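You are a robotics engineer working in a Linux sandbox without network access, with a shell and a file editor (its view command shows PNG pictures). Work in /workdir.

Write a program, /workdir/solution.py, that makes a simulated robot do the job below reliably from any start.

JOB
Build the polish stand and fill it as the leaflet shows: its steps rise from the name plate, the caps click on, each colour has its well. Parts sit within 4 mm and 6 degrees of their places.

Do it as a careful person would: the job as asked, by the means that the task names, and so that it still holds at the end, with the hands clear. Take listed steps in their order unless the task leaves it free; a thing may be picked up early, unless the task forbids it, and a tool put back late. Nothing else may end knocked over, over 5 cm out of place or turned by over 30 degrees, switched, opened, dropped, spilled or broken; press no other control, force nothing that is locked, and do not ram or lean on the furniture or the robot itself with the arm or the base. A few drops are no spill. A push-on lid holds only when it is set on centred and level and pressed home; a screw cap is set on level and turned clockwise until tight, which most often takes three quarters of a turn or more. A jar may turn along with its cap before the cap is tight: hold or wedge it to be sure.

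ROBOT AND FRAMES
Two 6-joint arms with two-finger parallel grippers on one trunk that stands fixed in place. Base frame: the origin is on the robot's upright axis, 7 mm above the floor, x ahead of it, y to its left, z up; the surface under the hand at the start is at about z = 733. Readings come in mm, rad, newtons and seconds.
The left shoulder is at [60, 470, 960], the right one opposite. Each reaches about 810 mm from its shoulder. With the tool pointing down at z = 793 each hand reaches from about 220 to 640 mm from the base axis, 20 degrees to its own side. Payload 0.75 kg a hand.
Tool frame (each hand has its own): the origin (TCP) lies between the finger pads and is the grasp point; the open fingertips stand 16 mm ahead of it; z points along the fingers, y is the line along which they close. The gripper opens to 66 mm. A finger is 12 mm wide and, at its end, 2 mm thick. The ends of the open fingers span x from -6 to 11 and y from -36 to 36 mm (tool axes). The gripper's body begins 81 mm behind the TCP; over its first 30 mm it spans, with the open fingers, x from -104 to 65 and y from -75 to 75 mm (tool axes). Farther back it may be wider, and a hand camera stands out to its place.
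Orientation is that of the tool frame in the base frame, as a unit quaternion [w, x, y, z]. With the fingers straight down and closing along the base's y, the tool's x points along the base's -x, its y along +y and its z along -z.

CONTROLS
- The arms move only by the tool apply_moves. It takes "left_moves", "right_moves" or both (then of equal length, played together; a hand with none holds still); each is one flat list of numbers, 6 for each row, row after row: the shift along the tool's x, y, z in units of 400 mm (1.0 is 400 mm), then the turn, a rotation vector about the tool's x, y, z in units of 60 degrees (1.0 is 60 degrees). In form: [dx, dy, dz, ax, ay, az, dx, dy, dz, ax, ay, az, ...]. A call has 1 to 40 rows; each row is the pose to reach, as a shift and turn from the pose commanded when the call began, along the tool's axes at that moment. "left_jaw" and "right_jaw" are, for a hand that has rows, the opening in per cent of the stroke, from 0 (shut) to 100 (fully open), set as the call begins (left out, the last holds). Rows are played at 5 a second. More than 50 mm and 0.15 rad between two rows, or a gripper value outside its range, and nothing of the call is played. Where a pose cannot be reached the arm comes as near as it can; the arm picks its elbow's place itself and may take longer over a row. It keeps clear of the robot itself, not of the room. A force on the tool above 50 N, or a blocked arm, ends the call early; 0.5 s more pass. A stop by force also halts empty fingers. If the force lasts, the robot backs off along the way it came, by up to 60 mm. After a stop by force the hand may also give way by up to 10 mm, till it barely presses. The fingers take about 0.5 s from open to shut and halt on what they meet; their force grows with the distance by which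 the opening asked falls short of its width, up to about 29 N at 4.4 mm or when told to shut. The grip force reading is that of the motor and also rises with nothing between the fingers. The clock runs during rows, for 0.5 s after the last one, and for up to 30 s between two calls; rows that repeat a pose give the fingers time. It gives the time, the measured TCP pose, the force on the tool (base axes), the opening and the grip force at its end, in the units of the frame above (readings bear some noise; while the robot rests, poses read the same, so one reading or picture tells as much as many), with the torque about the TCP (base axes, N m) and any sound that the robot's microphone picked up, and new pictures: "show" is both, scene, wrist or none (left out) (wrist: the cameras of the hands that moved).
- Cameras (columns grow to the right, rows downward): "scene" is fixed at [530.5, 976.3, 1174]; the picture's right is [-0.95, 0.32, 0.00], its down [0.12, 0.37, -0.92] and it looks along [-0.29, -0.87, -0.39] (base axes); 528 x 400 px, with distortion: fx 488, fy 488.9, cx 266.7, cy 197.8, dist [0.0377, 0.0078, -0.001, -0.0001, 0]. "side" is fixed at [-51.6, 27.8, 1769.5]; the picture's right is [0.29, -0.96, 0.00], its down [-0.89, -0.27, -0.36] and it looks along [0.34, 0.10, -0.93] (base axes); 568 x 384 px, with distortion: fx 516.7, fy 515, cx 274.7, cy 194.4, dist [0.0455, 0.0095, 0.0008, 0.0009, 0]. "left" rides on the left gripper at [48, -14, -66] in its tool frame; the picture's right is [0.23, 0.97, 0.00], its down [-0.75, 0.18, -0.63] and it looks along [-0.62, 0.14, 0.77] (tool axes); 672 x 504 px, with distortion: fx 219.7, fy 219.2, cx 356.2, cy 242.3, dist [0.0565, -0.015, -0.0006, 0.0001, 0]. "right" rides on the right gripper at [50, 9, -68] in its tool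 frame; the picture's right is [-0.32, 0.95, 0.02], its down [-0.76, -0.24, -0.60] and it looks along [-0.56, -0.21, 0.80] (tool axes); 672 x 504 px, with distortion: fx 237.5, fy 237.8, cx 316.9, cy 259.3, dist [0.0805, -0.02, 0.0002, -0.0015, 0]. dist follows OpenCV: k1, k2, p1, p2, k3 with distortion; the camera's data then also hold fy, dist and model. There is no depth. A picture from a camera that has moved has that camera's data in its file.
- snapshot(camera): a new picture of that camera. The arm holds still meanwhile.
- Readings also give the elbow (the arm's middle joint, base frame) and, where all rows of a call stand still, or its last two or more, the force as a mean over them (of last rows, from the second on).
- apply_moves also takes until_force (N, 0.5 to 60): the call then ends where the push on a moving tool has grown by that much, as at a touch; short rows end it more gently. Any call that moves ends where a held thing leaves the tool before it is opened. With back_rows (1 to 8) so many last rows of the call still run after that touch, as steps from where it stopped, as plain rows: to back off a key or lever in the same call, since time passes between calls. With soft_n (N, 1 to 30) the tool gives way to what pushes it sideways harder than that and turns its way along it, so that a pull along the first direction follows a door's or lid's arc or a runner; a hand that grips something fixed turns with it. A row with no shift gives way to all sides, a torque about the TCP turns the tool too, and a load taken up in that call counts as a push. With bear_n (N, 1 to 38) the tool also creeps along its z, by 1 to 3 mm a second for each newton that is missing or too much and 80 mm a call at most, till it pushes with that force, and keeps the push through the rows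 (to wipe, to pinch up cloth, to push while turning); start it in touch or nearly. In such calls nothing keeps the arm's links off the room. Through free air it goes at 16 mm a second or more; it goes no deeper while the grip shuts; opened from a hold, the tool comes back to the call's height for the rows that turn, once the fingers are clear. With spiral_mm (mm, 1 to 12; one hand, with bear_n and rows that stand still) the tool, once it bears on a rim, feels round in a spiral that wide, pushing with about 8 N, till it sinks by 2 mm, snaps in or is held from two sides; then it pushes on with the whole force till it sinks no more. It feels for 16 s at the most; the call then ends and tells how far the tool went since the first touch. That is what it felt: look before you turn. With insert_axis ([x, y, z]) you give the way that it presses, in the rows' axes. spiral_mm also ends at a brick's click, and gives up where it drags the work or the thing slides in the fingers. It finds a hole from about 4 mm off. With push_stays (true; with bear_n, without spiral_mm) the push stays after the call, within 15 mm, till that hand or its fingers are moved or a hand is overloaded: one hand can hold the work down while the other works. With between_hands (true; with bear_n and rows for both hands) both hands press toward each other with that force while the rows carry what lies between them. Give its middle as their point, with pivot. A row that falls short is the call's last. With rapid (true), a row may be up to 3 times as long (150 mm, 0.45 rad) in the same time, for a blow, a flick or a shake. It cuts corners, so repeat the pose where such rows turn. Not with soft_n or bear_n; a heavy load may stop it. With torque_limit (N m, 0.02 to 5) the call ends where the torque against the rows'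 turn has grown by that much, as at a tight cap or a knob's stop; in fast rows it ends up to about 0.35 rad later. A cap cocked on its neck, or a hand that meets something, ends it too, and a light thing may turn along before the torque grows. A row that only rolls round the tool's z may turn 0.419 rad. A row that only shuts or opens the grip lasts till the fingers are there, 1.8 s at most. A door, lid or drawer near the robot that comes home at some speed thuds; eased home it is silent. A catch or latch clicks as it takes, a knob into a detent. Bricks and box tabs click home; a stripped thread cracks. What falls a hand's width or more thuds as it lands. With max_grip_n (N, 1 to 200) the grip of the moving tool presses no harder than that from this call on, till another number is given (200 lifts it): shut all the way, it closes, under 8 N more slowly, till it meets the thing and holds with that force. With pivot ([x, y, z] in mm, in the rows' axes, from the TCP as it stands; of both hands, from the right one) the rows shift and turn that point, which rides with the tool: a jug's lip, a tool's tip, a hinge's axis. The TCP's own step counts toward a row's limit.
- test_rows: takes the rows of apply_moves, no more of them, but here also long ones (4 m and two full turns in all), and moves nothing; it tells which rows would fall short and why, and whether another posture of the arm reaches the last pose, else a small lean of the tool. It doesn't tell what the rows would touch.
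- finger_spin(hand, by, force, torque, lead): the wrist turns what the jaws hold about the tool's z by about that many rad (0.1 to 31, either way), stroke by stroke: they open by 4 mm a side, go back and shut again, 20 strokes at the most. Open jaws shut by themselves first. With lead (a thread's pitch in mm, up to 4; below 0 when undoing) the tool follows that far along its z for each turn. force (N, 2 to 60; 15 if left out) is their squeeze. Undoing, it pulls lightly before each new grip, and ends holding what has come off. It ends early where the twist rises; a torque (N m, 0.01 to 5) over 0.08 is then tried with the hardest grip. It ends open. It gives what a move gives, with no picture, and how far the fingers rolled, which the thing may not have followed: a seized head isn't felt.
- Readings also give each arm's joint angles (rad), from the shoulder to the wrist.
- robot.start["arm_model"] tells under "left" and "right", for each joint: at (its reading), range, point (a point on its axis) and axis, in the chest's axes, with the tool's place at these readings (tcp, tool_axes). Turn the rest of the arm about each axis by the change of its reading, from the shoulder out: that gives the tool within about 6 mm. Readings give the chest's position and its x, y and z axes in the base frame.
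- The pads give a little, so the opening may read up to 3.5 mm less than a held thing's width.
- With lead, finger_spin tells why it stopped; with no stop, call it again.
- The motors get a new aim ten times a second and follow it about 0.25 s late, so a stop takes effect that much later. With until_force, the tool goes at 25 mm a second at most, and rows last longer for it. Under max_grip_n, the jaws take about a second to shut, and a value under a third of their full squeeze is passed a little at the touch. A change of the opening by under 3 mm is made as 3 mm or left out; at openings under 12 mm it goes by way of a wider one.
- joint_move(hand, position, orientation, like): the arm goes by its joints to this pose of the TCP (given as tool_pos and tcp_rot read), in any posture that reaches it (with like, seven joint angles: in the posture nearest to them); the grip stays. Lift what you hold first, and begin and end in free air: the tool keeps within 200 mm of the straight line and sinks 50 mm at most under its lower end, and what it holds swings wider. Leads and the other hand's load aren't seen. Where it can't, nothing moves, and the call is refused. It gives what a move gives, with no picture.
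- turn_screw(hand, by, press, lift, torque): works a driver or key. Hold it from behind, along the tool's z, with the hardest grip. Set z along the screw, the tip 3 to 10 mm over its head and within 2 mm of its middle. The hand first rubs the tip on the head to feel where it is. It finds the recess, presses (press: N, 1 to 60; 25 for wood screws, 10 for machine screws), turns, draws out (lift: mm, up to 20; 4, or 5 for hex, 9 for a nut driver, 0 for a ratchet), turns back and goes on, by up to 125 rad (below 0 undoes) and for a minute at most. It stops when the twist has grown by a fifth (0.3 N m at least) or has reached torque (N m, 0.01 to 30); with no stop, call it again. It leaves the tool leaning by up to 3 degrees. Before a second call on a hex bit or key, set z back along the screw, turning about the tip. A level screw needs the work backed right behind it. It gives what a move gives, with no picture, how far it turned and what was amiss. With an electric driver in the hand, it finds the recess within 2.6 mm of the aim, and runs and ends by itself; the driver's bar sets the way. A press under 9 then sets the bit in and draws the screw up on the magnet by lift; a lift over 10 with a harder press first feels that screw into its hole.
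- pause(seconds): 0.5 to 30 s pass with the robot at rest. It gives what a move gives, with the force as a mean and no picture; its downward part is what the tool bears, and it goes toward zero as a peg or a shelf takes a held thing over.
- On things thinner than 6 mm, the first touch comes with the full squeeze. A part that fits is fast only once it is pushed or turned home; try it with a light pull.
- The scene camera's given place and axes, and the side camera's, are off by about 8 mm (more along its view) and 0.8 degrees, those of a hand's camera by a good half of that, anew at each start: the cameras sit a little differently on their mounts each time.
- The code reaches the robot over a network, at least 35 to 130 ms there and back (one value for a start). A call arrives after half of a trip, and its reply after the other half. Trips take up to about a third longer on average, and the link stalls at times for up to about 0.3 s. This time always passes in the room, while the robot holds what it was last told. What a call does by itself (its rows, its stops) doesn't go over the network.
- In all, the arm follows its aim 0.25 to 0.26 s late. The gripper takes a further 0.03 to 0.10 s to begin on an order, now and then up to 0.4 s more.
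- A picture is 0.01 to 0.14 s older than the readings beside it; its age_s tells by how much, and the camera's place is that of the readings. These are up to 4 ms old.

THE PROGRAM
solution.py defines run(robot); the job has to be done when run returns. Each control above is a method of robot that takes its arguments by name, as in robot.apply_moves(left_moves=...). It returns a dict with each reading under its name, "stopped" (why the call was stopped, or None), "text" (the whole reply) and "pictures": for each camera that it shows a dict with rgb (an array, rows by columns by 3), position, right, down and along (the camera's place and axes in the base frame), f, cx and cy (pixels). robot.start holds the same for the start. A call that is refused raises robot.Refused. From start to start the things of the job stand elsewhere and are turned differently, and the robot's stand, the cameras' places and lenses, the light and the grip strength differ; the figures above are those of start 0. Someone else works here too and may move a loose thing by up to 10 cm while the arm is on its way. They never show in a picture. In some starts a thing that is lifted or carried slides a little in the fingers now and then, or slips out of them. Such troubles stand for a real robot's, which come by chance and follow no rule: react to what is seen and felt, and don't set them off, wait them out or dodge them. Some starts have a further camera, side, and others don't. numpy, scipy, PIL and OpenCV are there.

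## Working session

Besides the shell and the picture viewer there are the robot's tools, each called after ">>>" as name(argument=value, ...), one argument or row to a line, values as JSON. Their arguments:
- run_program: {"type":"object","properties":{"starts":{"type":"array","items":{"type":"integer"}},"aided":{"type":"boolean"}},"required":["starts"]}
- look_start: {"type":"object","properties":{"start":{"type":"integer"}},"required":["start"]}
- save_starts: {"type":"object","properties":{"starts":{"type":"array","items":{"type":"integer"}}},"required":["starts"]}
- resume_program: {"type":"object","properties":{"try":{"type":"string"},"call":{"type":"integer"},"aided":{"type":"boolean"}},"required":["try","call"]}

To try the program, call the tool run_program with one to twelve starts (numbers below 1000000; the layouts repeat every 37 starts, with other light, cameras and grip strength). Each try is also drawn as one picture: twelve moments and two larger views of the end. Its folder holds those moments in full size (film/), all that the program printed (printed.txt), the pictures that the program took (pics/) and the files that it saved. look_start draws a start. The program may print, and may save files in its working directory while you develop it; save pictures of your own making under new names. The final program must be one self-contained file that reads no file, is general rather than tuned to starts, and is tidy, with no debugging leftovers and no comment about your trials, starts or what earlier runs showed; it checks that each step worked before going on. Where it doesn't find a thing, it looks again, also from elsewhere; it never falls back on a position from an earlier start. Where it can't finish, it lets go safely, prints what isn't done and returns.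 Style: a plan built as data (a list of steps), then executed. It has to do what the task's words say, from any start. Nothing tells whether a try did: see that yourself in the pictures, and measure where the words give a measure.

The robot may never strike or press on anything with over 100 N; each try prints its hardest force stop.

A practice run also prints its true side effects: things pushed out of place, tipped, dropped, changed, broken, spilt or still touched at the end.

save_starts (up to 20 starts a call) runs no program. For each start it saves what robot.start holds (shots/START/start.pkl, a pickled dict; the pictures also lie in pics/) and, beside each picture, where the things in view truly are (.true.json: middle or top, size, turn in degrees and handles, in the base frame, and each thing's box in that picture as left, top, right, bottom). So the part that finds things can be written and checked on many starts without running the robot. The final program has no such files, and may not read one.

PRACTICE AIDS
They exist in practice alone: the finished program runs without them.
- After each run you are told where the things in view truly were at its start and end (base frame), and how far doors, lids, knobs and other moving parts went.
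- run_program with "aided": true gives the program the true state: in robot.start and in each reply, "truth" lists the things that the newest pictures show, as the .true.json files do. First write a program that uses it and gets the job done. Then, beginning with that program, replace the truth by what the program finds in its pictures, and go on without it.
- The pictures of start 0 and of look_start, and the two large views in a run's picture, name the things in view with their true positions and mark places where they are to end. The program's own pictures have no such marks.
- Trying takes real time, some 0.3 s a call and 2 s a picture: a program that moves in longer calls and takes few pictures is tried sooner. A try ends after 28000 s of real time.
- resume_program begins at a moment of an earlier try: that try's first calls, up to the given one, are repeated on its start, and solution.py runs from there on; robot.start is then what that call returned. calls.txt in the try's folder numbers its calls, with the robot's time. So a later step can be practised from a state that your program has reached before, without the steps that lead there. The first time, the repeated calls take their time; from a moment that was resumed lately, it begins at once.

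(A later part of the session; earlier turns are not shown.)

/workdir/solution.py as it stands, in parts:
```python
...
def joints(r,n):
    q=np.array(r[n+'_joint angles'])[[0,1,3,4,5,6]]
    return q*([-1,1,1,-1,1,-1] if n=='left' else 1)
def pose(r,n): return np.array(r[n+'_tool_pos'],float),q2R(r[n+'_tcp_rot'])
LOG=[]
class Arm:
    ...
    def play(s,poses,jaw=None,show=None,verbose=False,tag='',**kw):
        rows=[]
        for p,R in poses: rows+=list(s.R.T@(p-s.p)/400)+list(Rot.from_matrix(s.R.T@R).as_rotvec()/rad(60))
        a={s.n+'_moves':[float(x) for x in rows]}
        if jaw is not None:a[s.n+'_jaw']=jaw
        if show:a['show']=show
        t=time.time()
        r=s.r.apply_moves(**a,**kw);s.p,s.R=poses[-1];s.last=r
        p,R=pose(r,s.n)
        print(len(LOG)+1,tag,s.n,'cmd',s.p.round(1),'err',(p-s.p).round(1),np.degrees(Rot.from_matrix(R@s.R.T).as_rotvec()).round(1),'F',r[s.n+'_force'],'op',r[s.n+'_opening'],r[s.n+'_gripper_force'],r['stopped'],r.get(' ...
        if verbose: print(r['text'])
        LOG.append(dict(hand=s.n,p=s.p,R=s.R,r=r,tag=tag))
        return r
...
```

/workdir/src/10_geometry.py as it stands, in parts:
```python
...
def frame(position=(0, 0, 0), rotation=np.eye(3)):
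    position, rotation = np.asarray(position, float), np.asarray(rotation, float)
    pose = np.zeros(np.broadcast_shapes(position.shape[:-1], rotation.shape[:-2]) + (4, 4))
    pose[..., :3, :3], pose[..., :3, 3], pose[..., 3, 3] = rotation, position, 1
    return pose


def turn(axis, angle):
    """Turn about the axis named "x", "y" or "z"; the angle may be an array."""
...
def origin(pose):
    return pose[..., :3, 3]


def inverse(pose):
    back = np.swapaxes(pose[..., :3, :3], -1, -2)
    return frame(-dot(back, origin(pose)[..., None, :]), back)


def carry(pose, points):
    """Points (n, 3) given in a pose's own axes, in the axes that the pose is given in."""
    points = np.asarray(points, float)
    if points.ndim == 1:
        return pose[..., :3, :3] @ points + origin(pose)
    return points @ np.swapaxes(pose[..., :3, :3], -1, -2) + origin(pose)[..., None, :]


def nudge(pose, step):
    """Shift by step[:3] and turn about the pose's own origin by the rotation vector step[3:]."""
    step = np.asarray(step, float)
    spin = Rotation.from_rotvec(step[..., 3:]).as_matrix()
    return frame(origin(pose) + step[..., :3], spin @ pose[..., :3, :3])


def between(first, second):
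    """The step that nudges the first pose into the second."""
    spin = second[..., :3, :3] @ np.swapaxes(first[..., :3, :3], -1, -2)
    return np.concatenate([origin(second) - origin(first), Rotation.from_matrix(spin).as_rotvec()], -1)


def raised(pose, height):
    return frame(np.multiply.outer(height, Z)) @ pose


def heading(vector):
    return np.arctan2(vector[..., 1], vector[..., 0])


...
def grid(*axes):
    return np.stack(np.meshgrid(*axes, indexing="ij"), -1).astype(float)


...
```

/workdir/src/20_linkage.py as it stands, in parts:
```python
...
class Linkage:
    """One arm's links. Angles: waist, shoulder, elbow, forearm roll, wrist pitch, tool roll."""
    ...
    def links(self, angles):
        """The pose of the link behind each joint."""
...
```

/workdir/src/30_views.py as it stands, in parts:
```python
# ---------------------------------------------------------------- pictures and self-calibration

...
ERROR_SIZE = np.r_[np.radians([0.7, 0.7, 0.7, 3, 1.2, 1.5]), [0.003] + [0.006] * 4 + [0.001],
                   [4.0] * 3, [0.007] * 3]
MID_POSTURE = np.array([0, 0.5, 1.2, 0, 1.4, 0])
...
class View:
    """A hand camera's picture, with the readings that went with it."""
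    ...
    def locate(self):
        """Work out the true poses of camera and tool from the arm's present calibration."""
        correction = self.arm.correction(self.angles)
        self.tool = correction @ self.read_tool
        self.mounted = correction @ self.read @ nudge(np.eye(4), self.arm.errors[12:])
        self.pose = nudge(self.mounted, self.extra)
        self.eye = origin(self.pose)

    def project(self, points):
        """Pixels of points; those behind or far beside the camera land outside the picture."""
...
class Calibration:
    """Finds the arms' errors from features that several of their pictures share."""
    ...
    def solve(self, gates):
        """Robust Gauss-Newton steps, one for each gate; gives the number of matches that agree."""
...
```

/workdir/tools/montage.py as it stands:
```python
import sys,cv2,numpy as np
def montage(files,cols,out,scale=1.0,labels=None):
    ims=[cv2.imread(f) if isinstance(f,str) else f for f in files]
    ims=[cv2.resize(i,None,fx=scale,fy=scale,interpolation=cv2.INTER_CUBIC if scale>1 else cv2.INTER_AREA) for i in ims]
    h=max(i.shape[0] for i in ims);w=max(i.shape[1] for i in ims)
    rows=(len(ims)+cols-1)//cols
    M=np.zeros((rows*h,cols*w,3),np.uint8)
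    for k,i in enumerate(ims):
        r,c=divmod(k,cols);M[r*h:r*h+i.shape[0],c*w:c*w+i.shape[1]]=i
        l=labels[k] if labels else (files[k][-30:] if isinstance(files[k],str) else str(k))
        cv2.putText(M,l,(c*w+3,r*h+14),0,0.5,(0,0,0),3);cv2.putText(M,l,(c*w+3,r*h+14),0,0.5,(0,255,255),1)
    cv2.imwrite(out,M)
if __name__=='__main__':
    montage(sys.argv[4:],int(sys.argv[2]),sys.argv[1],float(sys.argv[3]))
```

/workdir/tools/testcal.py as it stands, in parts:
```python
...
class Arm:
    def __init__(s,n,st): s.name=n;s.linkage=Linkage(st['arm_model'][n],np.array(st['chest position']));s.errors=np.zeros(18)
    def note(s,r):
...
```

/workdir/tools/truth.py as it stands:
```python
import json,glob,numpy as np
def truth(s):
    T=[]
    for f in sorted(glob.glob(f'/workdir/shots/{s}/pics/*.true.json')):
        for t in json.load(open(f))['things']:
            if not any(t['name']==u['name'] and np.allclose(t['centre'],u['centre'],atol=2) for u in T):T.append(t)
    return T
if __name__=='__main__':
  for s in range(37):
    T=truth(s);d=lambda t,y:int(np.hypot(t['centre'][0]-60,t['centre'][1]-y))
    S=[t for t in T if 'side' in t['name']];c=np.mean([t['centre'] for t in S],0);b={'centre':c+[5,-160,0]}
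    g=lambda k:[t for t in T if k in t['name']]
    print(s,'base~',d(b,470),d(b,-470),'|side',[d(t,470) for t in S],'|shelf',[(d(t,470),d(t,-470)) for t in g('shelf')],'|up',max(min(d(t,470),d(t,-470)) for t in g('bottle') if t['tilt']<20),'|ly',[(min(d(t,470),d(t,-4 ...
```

```bash
cd /workdir && mkdir -p dev && cat > src/00_header.py <<'E'
"""Builds the polish stand and fills it as the leaflet shows."""

import cv2
import numpy as np
from numpy.linalg import norm
from scipy.ndimage import maximum_filter
from scipy.optimize import linear_sum_assignment
from scipy.sparse import csr_matrix
from scipy.spatial.transform import Rotation


class Trouble(Exception):
    """A step did not work out; the text says why."""
E
cat > src/40_arm.py <<'E'
# ---------------------------------------------------------------- moving an arm

STROKE = 66.0
ROW_SHIFT, ROW_TURN, MOST_ROWS = 45.0, 0.135, 40
SAG = np.radians([0, 1.3, 0.3, 0, 0, 0])
FRICTION = np.radians([0.1, 0.8, 0.2, 0.05, 0.05, 0.1])


class Arm:
    """One arm. Poses given to it are true ones; `aim` holds the joint angles last commanded."""

    def __init__(self, robot, name):
        self.robot, self.name = robot, name
        self.linkage = Linkage(robot.start["arm_model"][name], np.array(robot.start["chest position"]))
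        self.outward = np.sign(self.linkage.shoulder[1])
        self.errors = np.zeros(len(ERROR_SIZE))
        self.aim = None
        self.note(robot.start)
        self.bracket = inverse(self.read) @ self.view.read

    def note(self, reply):
        quaternion = np.roll(reply[self.name + "_tcp_rot"], -1)
        self.read = frame(reply[self.name + "_tool_pos"], Rotation.from_quat(quaternion).as_matrix())
        self.angles = np.array(reply[self.name + "_joint angles"])[MOVING] * self.linkage.signs
        self.opening = reply[self.name + "_opening"]
        self.force = np.array(reply[self.name + "_force"])
        self.text = reply["text"]
        if self.name in reply.get("pictures", {}):
            self.view = View(self, reply["pictures"][self.name])

    def true_angles(self, angles):
        return angles + self.errors[:6] + self.errors[6:12] * (angles - MID_POSTURE)

    def motor_angles(self, pose):
        angles = self.linkage.angles(pose)
        return MID_POSTURE + (angles - self.errors[:6] - MID_POSTURE) / (1 + self.errors[6:12])

    def correction(self, angles):
        return self.linkage.tool(self.true_angles(angles)) @ inverse(self.linkage.tool(angles))

    @property
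    def tool(self):
        return self.correction(self.angles) @ self.read

    @property
    def mount(self):
        """The camera's pose in the tool's axes."""
        return self.bracket @ nudge(np.eye(4), self.errors[12:])

    def lead(self, angles, way):
        """How far the aim has to be ahead of joints that move this way (-1 to 1 for each)."""
        reach = norm((origin(self.linkage.links(angles)[3]) - self.linkage.shoulder)[..., :2], axis=-1)
        load = np.ones(np.shape(angles))
        load[..., 1] = reach / 520
        return FRICTION * (0.4 + 0.6 * load) * way - SAG * load

    def hold(self):
        """Command the arm to where it is; after a stop that is the only way to know its aim."""
        aim = self.linkage.angles(self.read) + self.lead(self.angles, 0)
        pose = self.linkage.tool(aim)
        like = np.zeros(7)
        like[MOVING] = self.angles * self.linkage.signs
        self.note(self.robot.joint_move(
            hand=self.name, position=origin(pose).tolist(), like=like.tolist(),
            orientation=np.roll(Rotation.from_matrix(pose[:3, :3]).as_quat(), 1).tolist()))
        self.aim = aim

    def send(self, aims, opening=None, look=False, **options):
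        """Play joint aims, one row each unless they lie too far apart for that."""
        aims = [self.aim] + list(np.clip(aims, self.linkage.low, self.linkage.high))
        k = 1
        while k < len(aims):
            step = between(*self.linkage.tool(np.array(aims[k - 1:k + 1])))
            if norm(step[:3]) > 49 or norm(step[3:]) > 0.147:
                aims.insert(k, (aims[k - 1] + aims[k]) / 2)
            else:
                k += 1
        if opening is not None:
            options[self.name + "_jaw"] = float(np.clip(100 * opening / STROKE, 0, 100))
        for k in range(1, len(aims), MOST_ROWS):
            part = np.array(aims[k:k + MOST_ROWS])
            steps = between(np.eye(4), inverse(self.linkage.tool(self.aim)) @ self.linkage.tool(part))
            options[self.name + "_moves"] = (steps / np.repeat([400, np.pi / 3], 3)).ravel().tolist()
            if look and k + MOST_ROWS >= len(aims):
                options["show"] = "wrist"
            reply = self.robot.apply_moves(**options)
            self.aim = part[-1]
            self.note(reply)
            if reply["stopped"]:
                self.hold()
                raise Trouble(f"the {self.name} arm was stopped: {reply['stopped']}")

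    def follow(self, poses, pace=ROW_SHIFT, rest=0, **options):
        """Move along closely spaced poses, at most `pace` mm in a row, easing out at the end."""
        steps = between(poses[:-1], poses[1:])
        cost = np.r_[0, np.cumsum(np.maximum(norm(steps[:, :3], axis=1) / pace,
                                             norm(steps[:, 3:], axis=1) / ROW_TURN) + 1e-9)]
        ease = min(0.3, cost[-1] / 3)
        marks = np.r_[np.linspace(0, cost[-1] - ease, int(cost[-1] - ease) + 2), cost[-1]]
        path = np.array([np.interp(marks, cost, joint) for joint in self.motor_angles(poses).T]).T
        aims = path[1:] + self.lead(path[1:], np.tanh(np.diff(path, axis=0) / 0.002))
        self.send(np.r_[aims, np.repeat(aims[-1:], rest, 0)], **options)

    def line(self, pose, **options):
        self.follow(straight(self.tool, pose), **options)

    def sweep(self, first, second, count=25):
        """Poses along a straight line, turned as the joints would turn them."""
        share = np.linspace(0, 1, count)[:, None]
        a, b = self.linkage.angles(np.array([first, second]))
        return frame(origin(first) + share * (origin(second) - origin(first)),
                     self.linkage.tool(a + share * (b - a))[:, :3, :3])

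    def shift(self, step, rows=1, **options):
        """Move by a small step, taking up the slack of joints that have to turn round for it."""
        now = self.linkage.angles(self.read)
        change = self.linkage.angles(nudge(self.read, step)) - now
        taut = now + self.lead(now, 0.8 * np.sign(change))
        slack = np.maximum((taut - self.aim) * np.sign(change), 0) * np.tanh(change / 0.002)
        self.send(np.linspace(self.aim + slack, self.aim + slack + change, rows + 1)[1:], **options)

    def stay(self, rows=1, **options):
        self.send([self.aim] * rows, **options)

    def look(self):
        self.stay(look=True)
        return self.view
E
cat >> src/10_geometry.py <<'E'


def straight(first, second, count=12):
    return nudge(first, np.outer(np.linspace(0, 1, count), between(first, second)))
E
sed -i 's/^VIEW_SLACK = .*/&\nLENS_LIMIT = 3.0\nSIFT_SHIFT = 0.25/' src/30_views.py
cat > dev/pre.py <<'E'
import os
os.environ['OMP_NUM_THREADS']=os.environ['OPENBLAS_NUM_THREADS']='1'
import pickle,sys,time,traceback
E
cat > dev/post.py <<'E'
cv2.setNumThreads(1)
np.set_printoptions(precision=2,suppress=True,linewidth=200)
class Recorder:
    def __init__(s,robot):
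        s.robot=robot;s.start=robot.start;s.Refused=robot.Refused;s.file=open('calls.pkl','wb');s.n=0;s.dump('start',{},robot.start)
    def dump(s,name,kw,r):
        r=dict(r);r['pictures']={c:{k:v for k,v in p.items() if k!='rgb'} for c,p in r.get('pictures',{}).items()}
        pickle.dump((name,kw,r),s.file);s.file.flush()
    def __getattr__(s,name):
        if name.startswith('__'):raise AttributeError(name)
        def call(**kw):
            try:r=getattr(s.robot,name)(**kw)
            except s.Refused as e:print('REFUSED',name,e);raise
            s.n+=1;s.dump(name,kw,r);s.last=r;return r
        return call
_run=run
def run(robot):
    out=sys.stdout;sys.stdout=open('out.txt','w',buffering=1)
    try:_run(Recorder(robot))
    except Exception:traceback.print_exc(file=sys.stdout);print('CRASH',traceback.format_exc()[-300:],file=out)
    finally:
        import resource
        print('cpu %.0f mem %d'%(time.process_time(),resource.getrusage(0).ru_maxrss/1024));sys.stdout=out
E
cat > tools/build.py <<'E'
import sys,glob,re,os
os.chdir('/workdir')
def source(final=False):
    parts=[open(f).read().strip('\n') for f in sorted(glob.glob('src/*.py'))]
    text='\n\n\n'.join(parts)+'\n'
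    if final:text=''.join(l for l in text.splitlines(True) if not l.rstrip().endswith('#dev'))
    return text
if __name__=='__main__':
    if sys.argv[1:]==['final']:text=source(True)
    else:text=open('dev/pre.py').read()+source()+''.join('\n\n'+open(f).read() for f in sys.argv[1:])+'\n\n'+open('dev/post.py').read()
    compile(text,'solution.py','exec');open('solution.py','w').write(text);print(len(text.splitlines()),'lines')
E
cat > tools/env.py <<'E'
"""from env import * : all of src in one namespace + replay helpers"""
import os;os.environ['OMP_NUM_THREADS']=os.environ['OPENBLAS_NUM_THREADS']='1'
import glob,pickle,sys,time,json,copy
os.chdir('/workdir')
for _f in sorted(glob.glob('src/*.py')):exec(compile(open(_f).read(),_f,'exec'))
from montage import montage
from truth import truth
cv2.setNumThreads(1)
np.set_printoptions(precision=2,suppress=True,linewidth=200)
class Pic(dict):
    def __missing__(s,k):
        if k=='rgb':return cv2.imread(s['file'])[...,::-1]
        raise KeyError(k)
def calls(run):
    d=run if os.path.isdir(run) else 'runs/'+run;f=open(d+'/calls.pkl','rb');C=[]
    while 1:
        try:C.append(pickle.load(f))
        except Exception:break
    files={c:sorted(glob.glob(f'{d}/pics/*_{c}.png'),key=lambda x:int(os.path.basename(x).split('_')[0])) for c in('left','right','scene','side')}
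    for _,_,r in C:
        for c in r['pictures']:r['pictures'][c]=Pic(r['pictures'][c],file=files[c].pop(0) if files[c] else None)
    return C
class Fake:
    Refused=KeyError
    def __init__(s,C):s.start=C[0][2]
def views_of(run,upto=None):
    C=calls(run)[:upto];R=Fake(C);A=[Arm(R,n) for n in('left','right')];V=[]
    for i,(_,kw,r) in enumerate(C):
        for a in A:
            if i and a.name in r['pictures']:a.note(r);a.view.call=i;a.view.reply=r;V.append(a.view)
    return A,V,C
def save(im,name='a'):cv2.imwrite(f'view/{name}.png',im[...,::-1])
def show(ims,cols,name='a',scale=1,labels=None):montage([np.ascontiguousarray(i[...,::-1]) for i in ims],cols,f'view/{name}.png',scale,labels or [str(k) for k in range(len(ims))])
def plane_view(v,pose,u,w,res):
    """picture of the plane z=0 of pose; columns along x from u[0], rows along y from w[0]"""
    g=grid(np.arange(w[0],w[1],res*np.sign(w[1]-w[0])),np.arange(u[0],u[1],res*np.sign(u[1]-u[0])));P=np.concatenate([g[...,::-1],g[...,:1]*0],-1)
    uv=v.project(P@pose[:3,:3].T+origin(pose)).astype(np.float32)
    return cv2.remap(v.rgb,uv,None,cv2.INTER_CUBIC)
E
cat > exp/e_measure.py <<'E'
def pointing(position,yaw=0,tilt=0,spin=0):
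    return frame(position)@turn('z',np.radians(yaw))@turn('y',np.pi-np.radians(tilt))@turn('z',np.radians(spin))
def ok(a,P):
    q=a.linkage.angles(P);return a.linkage.slack(q)>.06 and norm(origin(a.linkage.tool(q))-origin(P))<.1
def go(a,P,**k):a.follow(a.sweep(a.tool,P),**k)
def run(robot):
    L,R=A=[Arm(robot,n) for n in('left','right')]
    rng=np.random.default_rng(1)
    park=lambda a:pointing([330,470*a.outward,1060])
    for a in A:a.hold();a.line(raised(a.tool,1060-a.tool[2,3]));go(a,park(a))
    for a in A:
        T=[]
        while len(T)<16:
            p=np.array([rng.uniform(280,440),a.outward*rng.uniform(-80,380),rng.uniform(915,1020)])
            P=pointing(p,np.degrees(heading(p-a.linkage.shoulder))+rng.uniform(-60,60),rng.uniform(-25,30),rng.uniform(-170,170))
            look=P[:3,:3]@[-.45,0,.9];g=p+look*(750-p[2])/look[2]
            if ok(a,P) and 250<g[0]<550 and -200<g[1]<400:T.append(P)
        T.sort(key=lambda P:a.linkage.angles(P)[5])
        for P in T:go(a,P,look=True,rest=1)
        print('survey',a.name,robot.n)
        close=[((330,160,830),0,0,0),((300,160,800),0,10,0),((350,130,800),0,0,90),((350,120,800),0,0,-90),((350,190,800),0,0,-90),((350,170,800),90,25,0),((350,150,830),90,35,0),
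               ((350,300,890),0,0,-90),((350,340,890),0,0,90),((350,440,810),-90,35,0),((350,420,830),-90,25,0),((350,410,790),-90,25,0),((440,480,800),-90,0,0),((430,450,775),-60,30,0),((300,480,800),0,0,120),((240,440,790),0,0,120),((240,370,810),0,0,0),((250,370,810),0,0,160),((260,320,900),0,20,0)] if a is L else \
              [((340,-90,860),0,0,0),((340,-210,840),80,30,0),((300,-230,800),70,40,0),((420,-260,810),30,10,0),((420,-300,790),70,30,0),((240,-100,860),0,0,0),((360,-260,860),0,20,0)]
        for c in close:
            P=pointing(*c)
            if not ok(a,P):print('skip',c);continue
            if norm((origin(P)-origin(a.tool))[:2])>70:a.line(raised(a.tool,max(0,905-a.tool[2,3])));go(a,raised(P,max(0,905-P[2,3])))
            else:go(a,raised(P,25))
            go(a,P,look=True,rest=1,pace=25);print(robot.n,c,between(P,a.tool))
        a.line(raised(a.tool,950-a.tool[2,3]));go(a,park(a))
    print('gripper',robot.n)
    for PR in(pointing((330,-90,1010),85,65,0),):
        print(ok(R,PR));go(R,PR)
        for op,spins in((66,range(-180,181,45)),(0,(90,0))):
            for sp in spins:
                P=pointing((340,70,880),-40,0,sp*.93)
                if not ok(L,P):print('skip',sp);continue
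                if L.tool[2,3]>1000:go(L,raised(P,100))
                go(L,P,opening=op,rest=3,look=True);R.look();print(robot.n,sp,op)
    for op in(10,20,30,40,50):L.stay(4,opening=op,look=True)
E
python tools/build.py exp/e_measure.py
```

```text
505 lines
```

>>> run_program(
  starts=[0],
  aided=true,
)

```text
start 0: the program ran to its end; ended at 250 s after 132 calls; force stops 0; side effects: none; picture: runs/010_start0/film.png
truly, at the start (base frame, mm): stepped side middle [349.0, 341.0, 797.0], turned 90.0 degrees; stepped side middle [350.0, 295.0, 797.0], turned 90.0 degrees; bamboo shelf middle [217.0, 368.0, 750.0], turned -88.0 degrees; gel polish bottle middle [309.0, 18.0, 776.0], turned 141.0 degrees; gel polish bottle middle [280.0, -31.0, 776.0], turned 91.0 degrees; gel polish bottle middle [433.0, -57.0, 776.0], turned -52.0 degrees; bamboo shelf middle [232.0, 142.0, 750.0], turned 93.0 degrees; gel polish bottle middle [451.0, -231.0, 747.0], turned -178.0 degrees; gel polish bottle middle [373.0, -146.0, 776.0], turned 99.0 degrees; gel polish bottle middle [307.0, -138.0, 776.0], turned 28.0 degrees; bamboo shelf middle [229.0, -65.0, 750.0], turned 89.0 degrees; gel polish bottle middle [449.0, 25.0, 776.0], turned 80.0 degrees; gel polish bottle middle [379.0, 14.0, 776.0], turned -2.0 degrees; gel polish bottle middle [337.0, -31.0, 776.0], turned 145.0 degrees; peg cap middle [417.0, 541.0, 740.0], turned -80.0 degrees; peg cap middle [470.0, 418.0, 740.0], turned -35.0 degrees
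truly, at the end (base frame, mm): stepped side middle [350.0, 341.0, 797.0], turned 90.0 degrees; stepped side middle [350.0, 295.0, 797.0], turned 90.0 degrees; bamboo shelf middle [217.0, 368.0, 750.0], turned -88.0 degrees; gel polish bottle middle [309.0, 18.0, 776.0], turned 141.0 degrees; gel polish bottle middle [280.0, -31.0, 776.0], turned 91.0 degrees; gel polish bottle middle [433.0, -57.0, 776.0], turned -52.0 degrees; bamboo shelf middle [232.0, 142.0, 750.0], turned 93.0 degrees; gel polish bottle middle [451.0, -231.0, 747.0], turned -178.0 degrees; gel polish bottle middle [373.0, -146.0, 776.0], turned 99.0 degrees; gel polish bottle middle [307.0, -138.0, 776.0], turned 28.0 degrees; bamboo shelf middle [229.0, -65.0, 750.0], turned 89.0 degrees; gel polish bottle middle [449.0, 25.0, 776.0], turned 80.0 degrees; gel polish bottle middle [379.0, 14.0, 776.0], turned -2.0 degrees; gel polish bottle middle [337.0, -31.0, 776.0], turned 145.0 degrees; peg cap middle [417.0, 541.0, 740.0], turned -80.0 degrees; peg cap middle [515.0, 490.0, 740.0], turned -35.0 degrees
```

```bash
cd /workdir && cat runs/010_start0/out.txt | cut -c1-120
cat > tools/cal010.py <<'E'
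from env import *
def load(run='010_start0',upto=None):
    A,V,C=views_of(run);f=f'runs/{run}/cal.pkl'
    if not os.path.exists(f):
        for a in A:a.mask=cv2.erode((np.percentile([v.rgb.max(2) for v in V if v.arm is a and v.opening>60],80,axis=0)>110).astype(np.uint8),np.ones((13,13)))
        View.feature_mask=lambda v:v.arm.mask
        K=Calibration(A)
        for v in V:
            if v.opening>60 and v.call<(upto or 1e9):K.add(v)
        print(K.solve([.08,.04,.02,.01,.005,.003,.002,.002,.002,.002]),len(K.pairs))
        pickle.dump(([a.errors for a in A],[v.extra for v in V]),open(f,'wb'))
    E,Xs=pickle.load(open(f,'rb'))
    for a,e in zip(A,E):a.errors=e
    for v,x in zip(V,Xs):v.extra=x;v.locate()
    return A,V,C
if __name__=='__main__':
    A,V,C=load(upto=103)
    for a in A:print(np.degrees(a.errors[:12]),a.errors[12:15],np.degrees(a.errors[15:]),origin(a.mount))
    print(np.std([v.extra for v in V],0)*[1,1,1,57,57,57])
    G=[v for v in V if v.call>103 and v.arm is A[1]]
    show([v.rgb[::-1,::-1] for v in G],4,scale=.7,labels=[str(v.call) for v in G])
E
python tools/cal010.py
```

```text
survey left 22
25 ((330, 160, 830), 0, 0, 0) [ 1.8  0.3  0.6 -0.  -0.  -0. ]
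27 ((300, 160, 800), 0, 10, 0) [ 0.2  0.4  0.7 -0.   0.   0. ]
29 ((350, 130, 800), 0, 0, 90) [ 1.3  -0.6   1.   -0.01 -0.    0.  ]
31 ((350, 120, 800), 0, 0, -90) [1.5 0.3 1.2 0.  0.  0. ]
33 ((350, 190, 800), 0, 0, -90) [ 2.3  0.2  1.5 -0.  -0.   0. ]
35 ((350, 170, 800), 90, 25, 0) [ 0.2 -0.3  1.3 -0.  -0.   0. ]
37 ((350, 150, 830), 90, 35, 0) [ 0.9 -0.5  0.5  0.   0.  -0. ]
40 ((350, 300, 890), 0, 0, -90) [ 0.3 -0.   1.4  0.  -0.   0. ]
42 ((350, 340, 890), 0, 0, 90) [ 0.1 -0.8  0.2  0.   0.  -0. ]
45 ((350, 440, 810), -90, 35, 0) [ 1.2   1.6   0.9   0.   -0.01 -0.01]
47 ((350, 420, 830), -90, 25, 0) [ 0.7   1.3   0.4   0.   -0.   -0.01]
49 ((350, 410, 790), -90, 25, 0) [ 0.8  1.1  0.3  0.  -0.  -0. ]
52 ((440, 480, 800), -90, 0, 0) [ 0.1 -1.1  0.4  0.  -0.   0. ]
54 ((430, 450, 775), -60, 30, 0) [-0.4  -1.    0.   -0.    0.   -0.01]
57 ((300, 480, 800), 0, 0, 120) [ 1.3  -0.7   0.8  -0.   -0.01 -0.  ]
60 ((240, 440, 790), 0, 0, 120) [ 1.1 -0.3  0.5 -0.  -0.   0. ]
62 ((240, 370, 810), 0, 0, 0) [ 0.6  -0.2   0.1  -0.    0.   -0.01]
64 ((250, 370, 810), 0, 0, 160) [ 1.4 -1.3 -0.1  0.  -0.   0. ]
66 ((260, 320, 900), 0, 20, 0) [-0.   0.9 -0.4  0.  -0.   0. ]
survey right 84
87 ((340, -90, 860), 0, 0, 0) [-0.4  0.5  1.4  0.  -0.   0. ]
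90 ((340, -210, 840), 80, 30, 0) [ 0.4  0.6 -0.4  0.  -0.   0. ]
92 ((300, -230, 800), 70, 40, 0) [ 0.4   1.2  -0.7  -0.   -0.    0.01]
95 ((420, -260, 810), 30, 10, 0) [-0.3 -0.5  1.   0.   0.  -0. ]
97 ((420, -300, 790), 70, 30, 0) [ 1.2  -0.1   1.2  -0.   -0.01 -0.  ]
100 ((240, -100, 860), 0, 0, 0) [-0.6 -0.2  0.2 -0.  -0.  -0. ]
103 ((360, -260, 860), 0, 20, 0) [-1.  -0.  -0.1  0.  -0.  -0. ]
gripper 105
True
skip -180
109 -135 66
111 -90 66
113 -45 66
115 0 66
117 45 66
119 90 66
121 135 66
123 180 66
125 90 0
127 0 0
cpu 2 mem 105
9223 20863
[-0.89  0.12 -0.15  2.57 -0.42  2.53 -0.01  0.1   0.13  0.03  0.09 -0.  ] [0.82 0.86 0.53] [-0.55 -0.14  0.14] [ 47.02 -13.81 -65.03]
[-0.08  0.11 -0.06  0.15 -0.29  1.18 -0.02  0.05  0.14  0.06  0.09 -0.  ] [ 0.57 -4.63  1.64] [-0.23  0.09  0.18] [ 52.96   9.61 -64.06]
[0.11 0.08 0.1  0.01 0.01 0.02]
```

View /workdir/view/a.png

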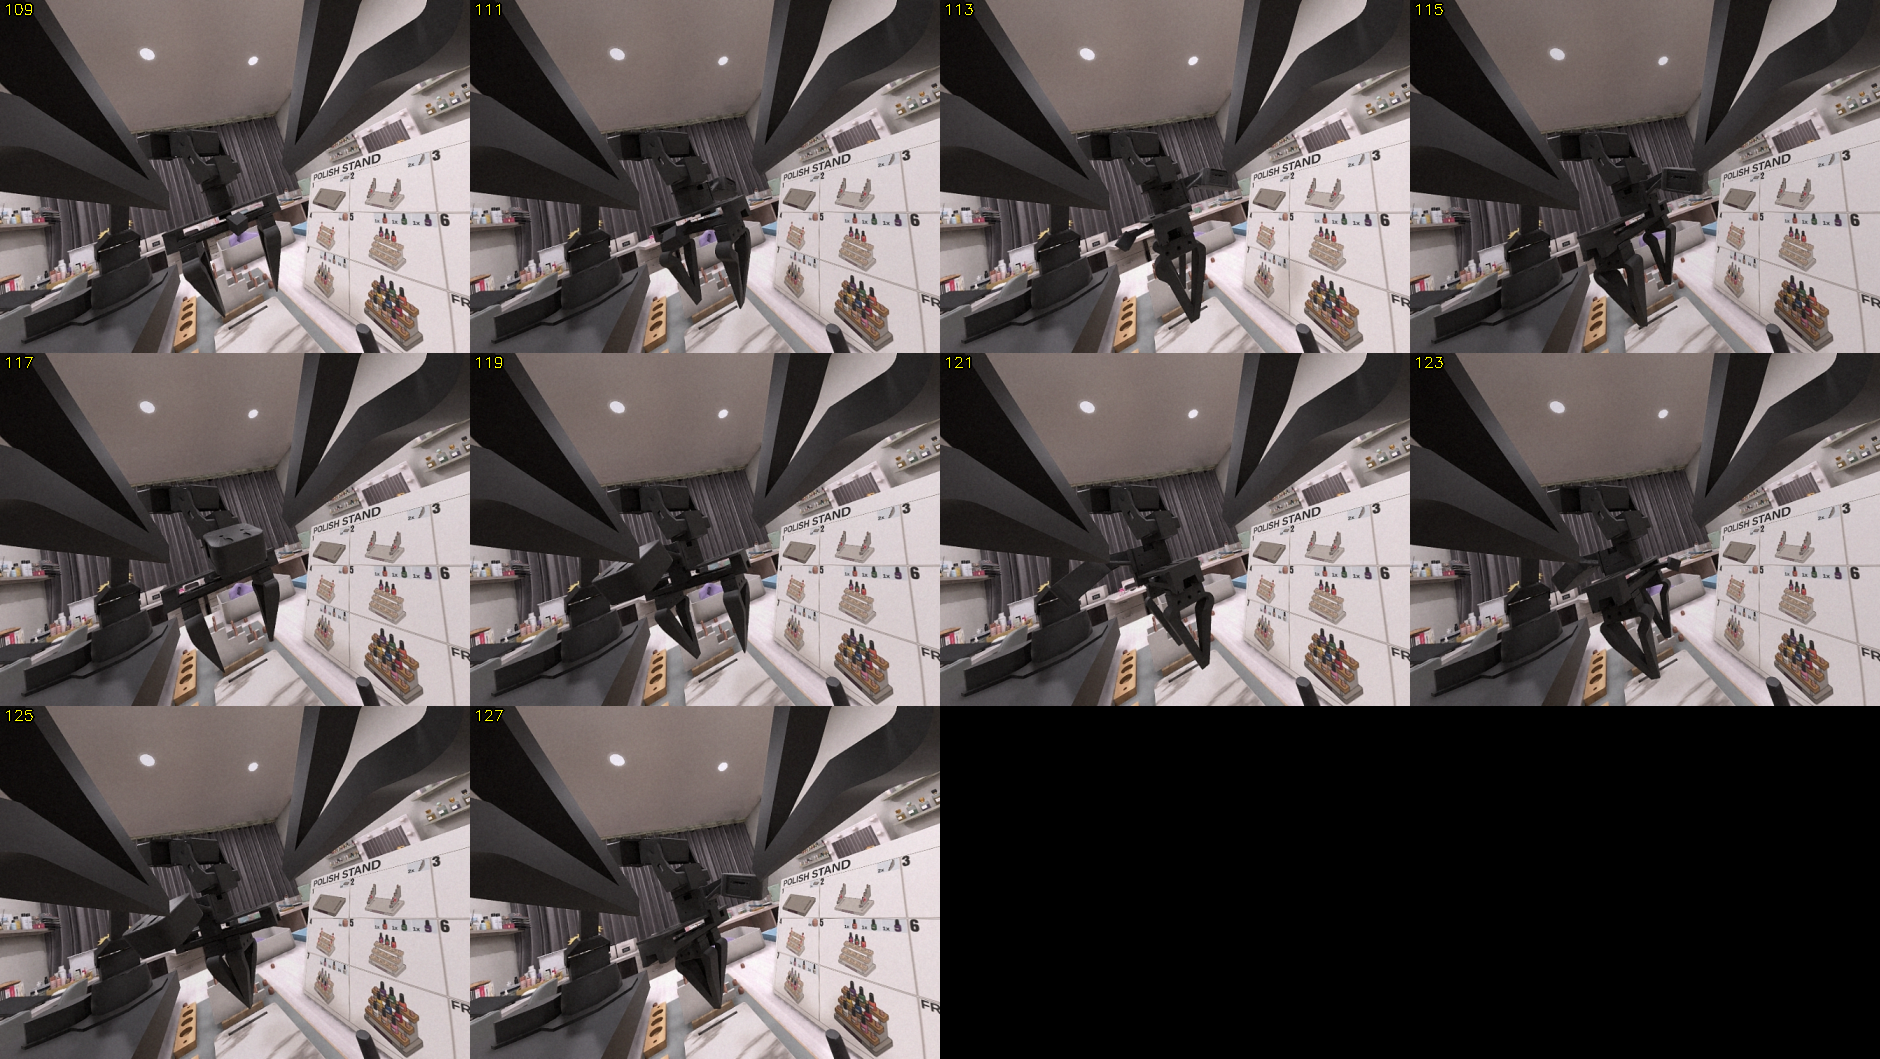

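```bash
cd /workdir && cat >> tools/env.py <<'E'
def ruled(v,pose,u,w,res,step=10,gamma=1):
    im=(255*(plane_view(v,pose,u,w,res)/255.)**gamma).astype(np.uint8);o=im.copy()
    for k,r in enumerate((u,w)):
        for t in np.arange(np.ceil(min(r)/step)*step,max(r),step):
            p=int(round(abs(t-r[0])/res));cv2.line(o,(p,0)[::1-2*k],(p,3000)[::1-2*k],(0,255,255) if t else (255,0,0))
    im=cv2.addWeighted(im,.75,o,.25,0)
    for k,r in enumerate((u,w)):
        for t in np.arange(np.ceil(min(r)/step)*step,max(r),step):
            p=int(round(abs(t-r[0])/res))
            if step/res>34 or round(t/step)%2==0:cv2.putText(im,'%g'%t,(p-10,im.shape[0]-4) if k==0 else (2,p+4),0,.38,(0,0,255) if im.mean()>130 else (255,255,0))
    return im
def axes(p,u,w):return frame(p,np.array([u,w,np.cross(u,w)],float).T)
E
cd tools && python - <<'E'
from cal010 import *
A,V,C=load();W={v.call:v for v in V}
ims=[]
for c,p,u in((113,[0,-33,0],X),(121,[0,33,0],X),(109,[0,0,0],Y),(117,[0,0,0],Y),(121,[0,21,0],X),(125,[0,0,0],Y)):
    T=W[c-1].tool;e=carry(inverse(T),W[c].eye);print(c,e);p=np.array(p)*np.sign(e[1]*p[1])
    ims.append(ruled(W[c],T@axes(p,u,Z),(-115,85) if u is X else(-100,100),(-190,25),.33,gamma=.5))
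show(ims,3)
E
```

```text
Traceback (most recent call last):
  File "<stdin>", line 1, in <module>
  File "/workdir/tools/cal010.py", line 1, in <module>
    from env import *
  File "/workdir/tools/env.py", line 6, in <module>
    from montage import montage
ModuleNotFoundError: No module named 'montage'
```

View /workdir/view/a.png

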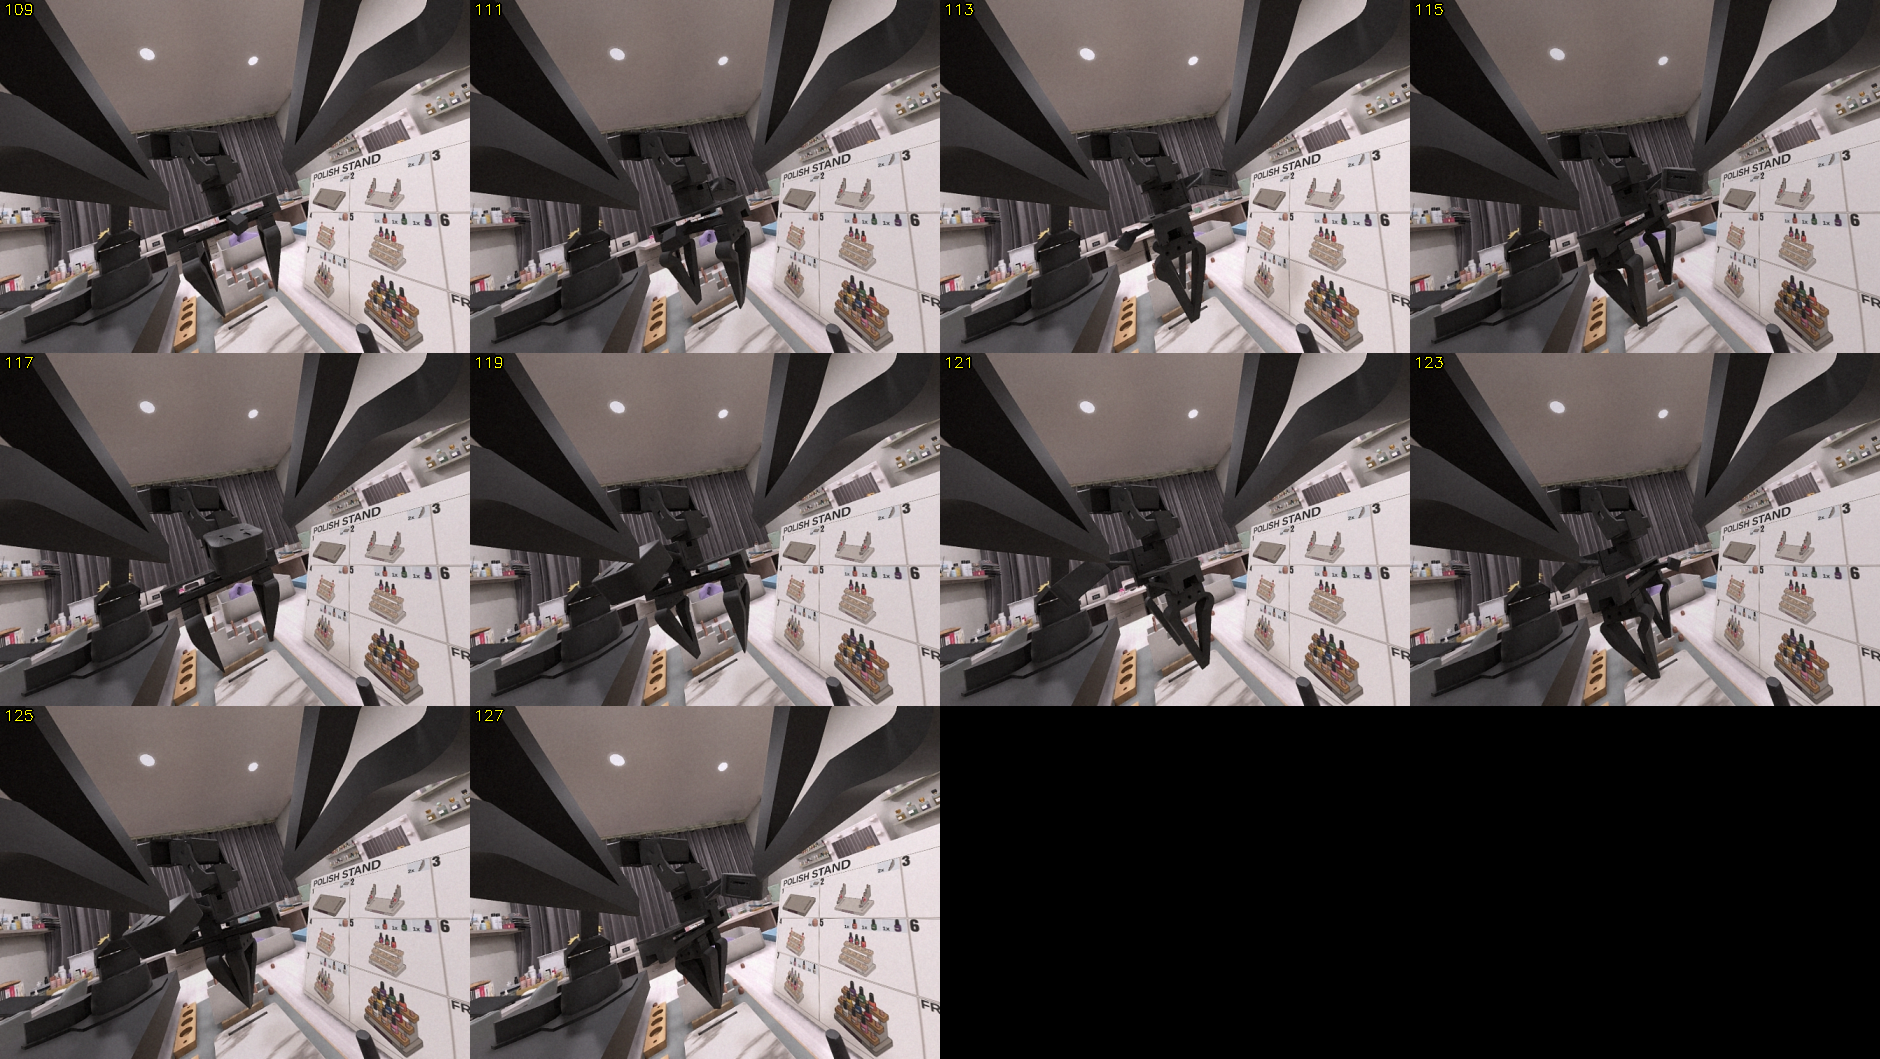

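```bash
cd /workdir && cat > py <<'E'
#!/bin/sh
cd /workdir; [ -z "$KEEP" ] && rm -f view/a.png; PYTHONPATH=/workdir/tools exec python "$@"
E
chmod +x py
./py - <<'E'
from cal010 import *
A,V,C=load();W={v.call:v for v in V}
ims=[]
for c,p,u in((113,[0,-33,0],X),(121,[0,33,0],X),(109,[0,0,0],Y),(117,[0,0,0],Y),(121,[0,21,0],X),(125,[0,0,0],Y)):
    T=W[c-1].tool;e=carry(inverse(T),W[c].eye);print(c,e);p=np.array(p)*np.sign(e[1]*p[1])
    ims.append(ruled(W[c],T@axes(p,u,Z),(-115,85) if u is X else(-100,100),(-190,25),.36,gamma=.5))
show(ims,3)
E
```

```text
Traceback (most recent call last):
  File "<stdin>", line 1, in <module>
  File "/workdir/tools/cal010.py", line 1, in <module>
    from env import *
  File "/workdir/tools/env.py", line 5, in <module>
    for _f in sorted(glob.glob('src/*.py')):exec(compile(open(_f).read(),_f,'exec'))
                                            ~~~~^^^^^^^^^^^^^^^^^^^^^^^^^^^^^^^^^^^^
  File "src/00_header.py", line 3, in <module>
    import cv2
ModuleNotFoundError: No module named 'cv2'
```

View /workdir/view/a.png

```text
The path /workdir/view/a.png does not exist. Please provide a valid path.
```

```bash
cd /workdir && sed -i 's#PYTHONPATH=/workdir/tools#PYTHONPATH=/workdir/tools:$PYTHONPATH#' py
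./py - <<'E'
from cal010 import *
A,V,C=load();W={v.call:v for v in V}
ims=[]
for c,p,u in((113,[0,-33,0],X),(121,[0,33,0],X),(109,[0,0,0],Y),(117,[0,0,0],Y),(121,[0,21,0],X),(125,[0,0,0],Y)):
    T=W[c-1].tool;e=carry(inverse(T),W[c].eye);print(c,e);p=np.array(p)*np.sign(e[1]*p[1])
    ims.append(ruled(W[c],T@axes(p,u,Z),(-115,85) if u is X else(-100,100),(-190,25),.36,gamma=.5))
show(ims,3)
E
```

```text
113 [  16.29 -240.46 -109.33]
121 [ -66.87  231.89 -111.49]
109 [ 240.44  -11.52 -108.4 ]
117 [-237.88  -41.93 -111.6 ]
121 [ -66.87  231.89 -111.49]
125 [-205.03  127.85 -111.82]
```

View /workdir/view/a.png

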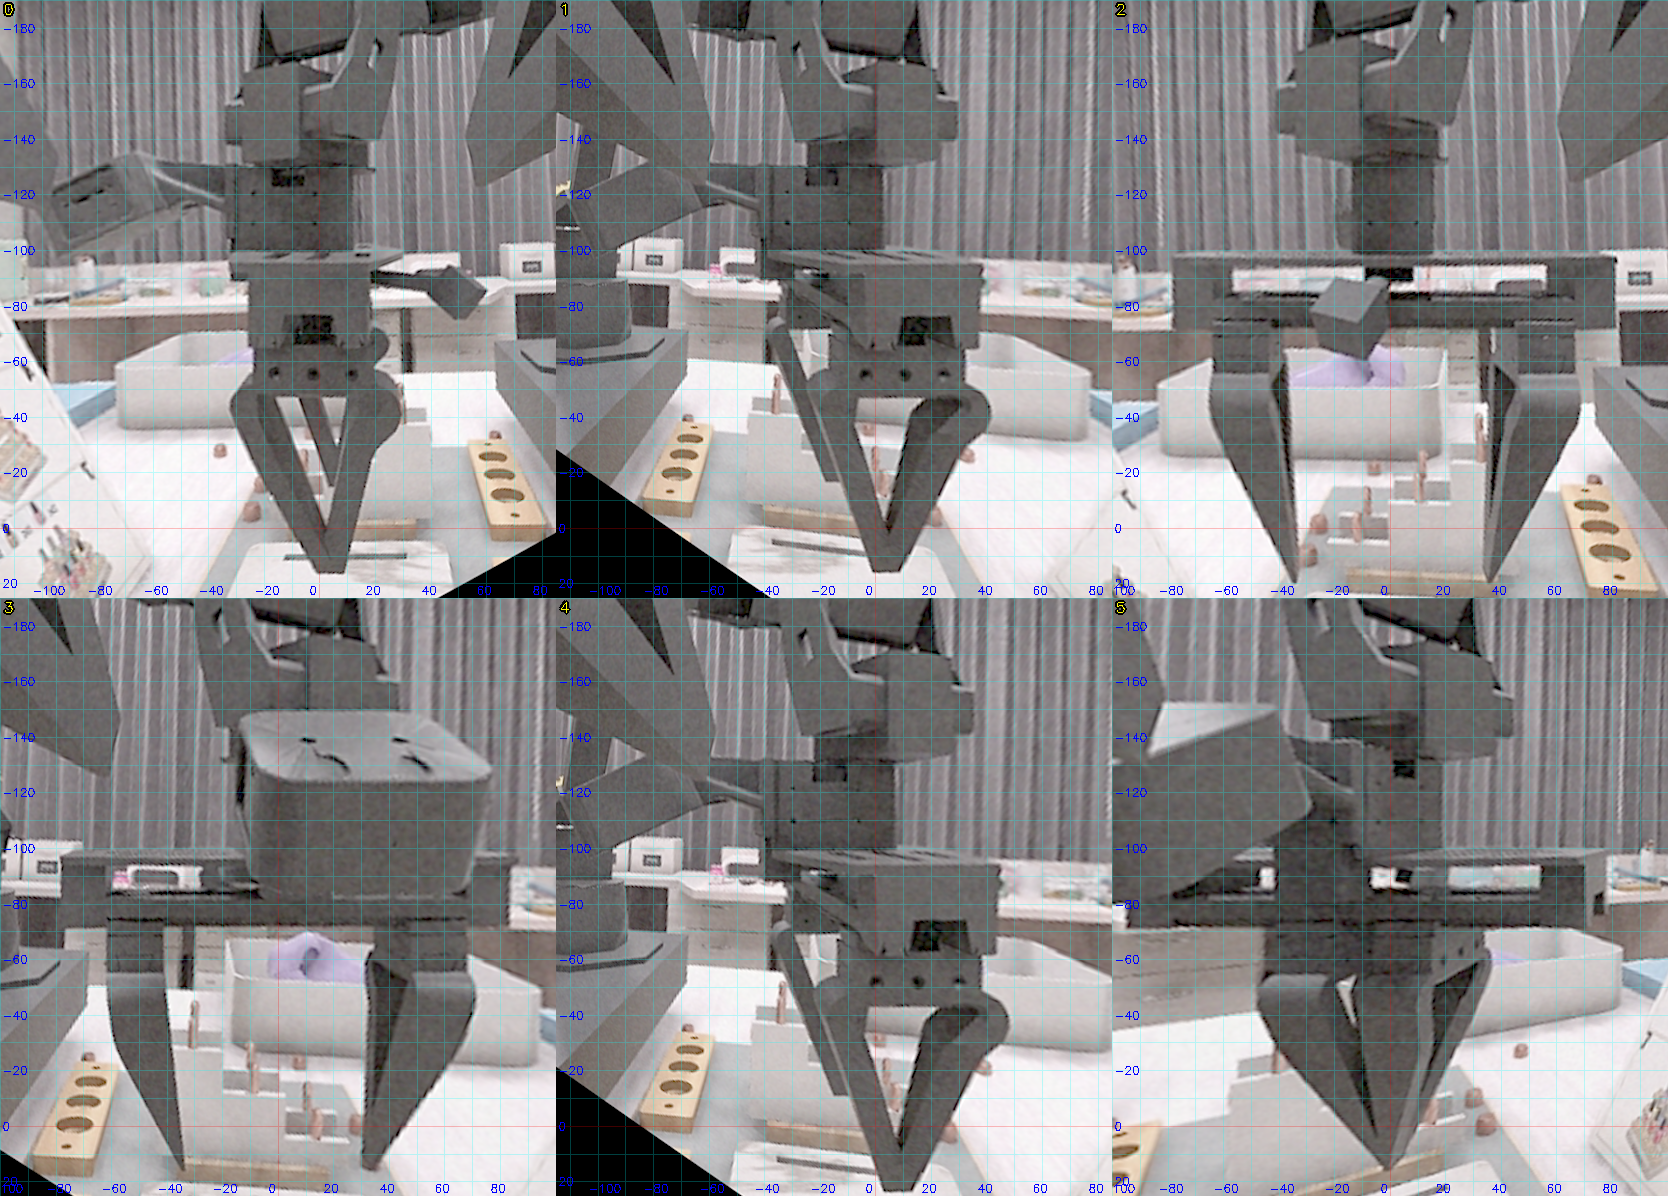

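```bash
cd /workdir
./py - <<'E'
from cal010 import *
A,V,C=load();W={v.call:v for v in V}
ims=[]
for c,y in((49,345),(47,345),(35,291),(37,291)):
    print(W[c].eye);ims.append(ruled(W[c],axes([350,y,743],X,Z),(-80,80),(120,-10),.2))
show(ims,2)
E
```

```text
[339.45 481.48 828.76]
[339.65 492.27 868.72]
[361.73  96.21 840.81]
[362.79  70.22 857.2 ]
```

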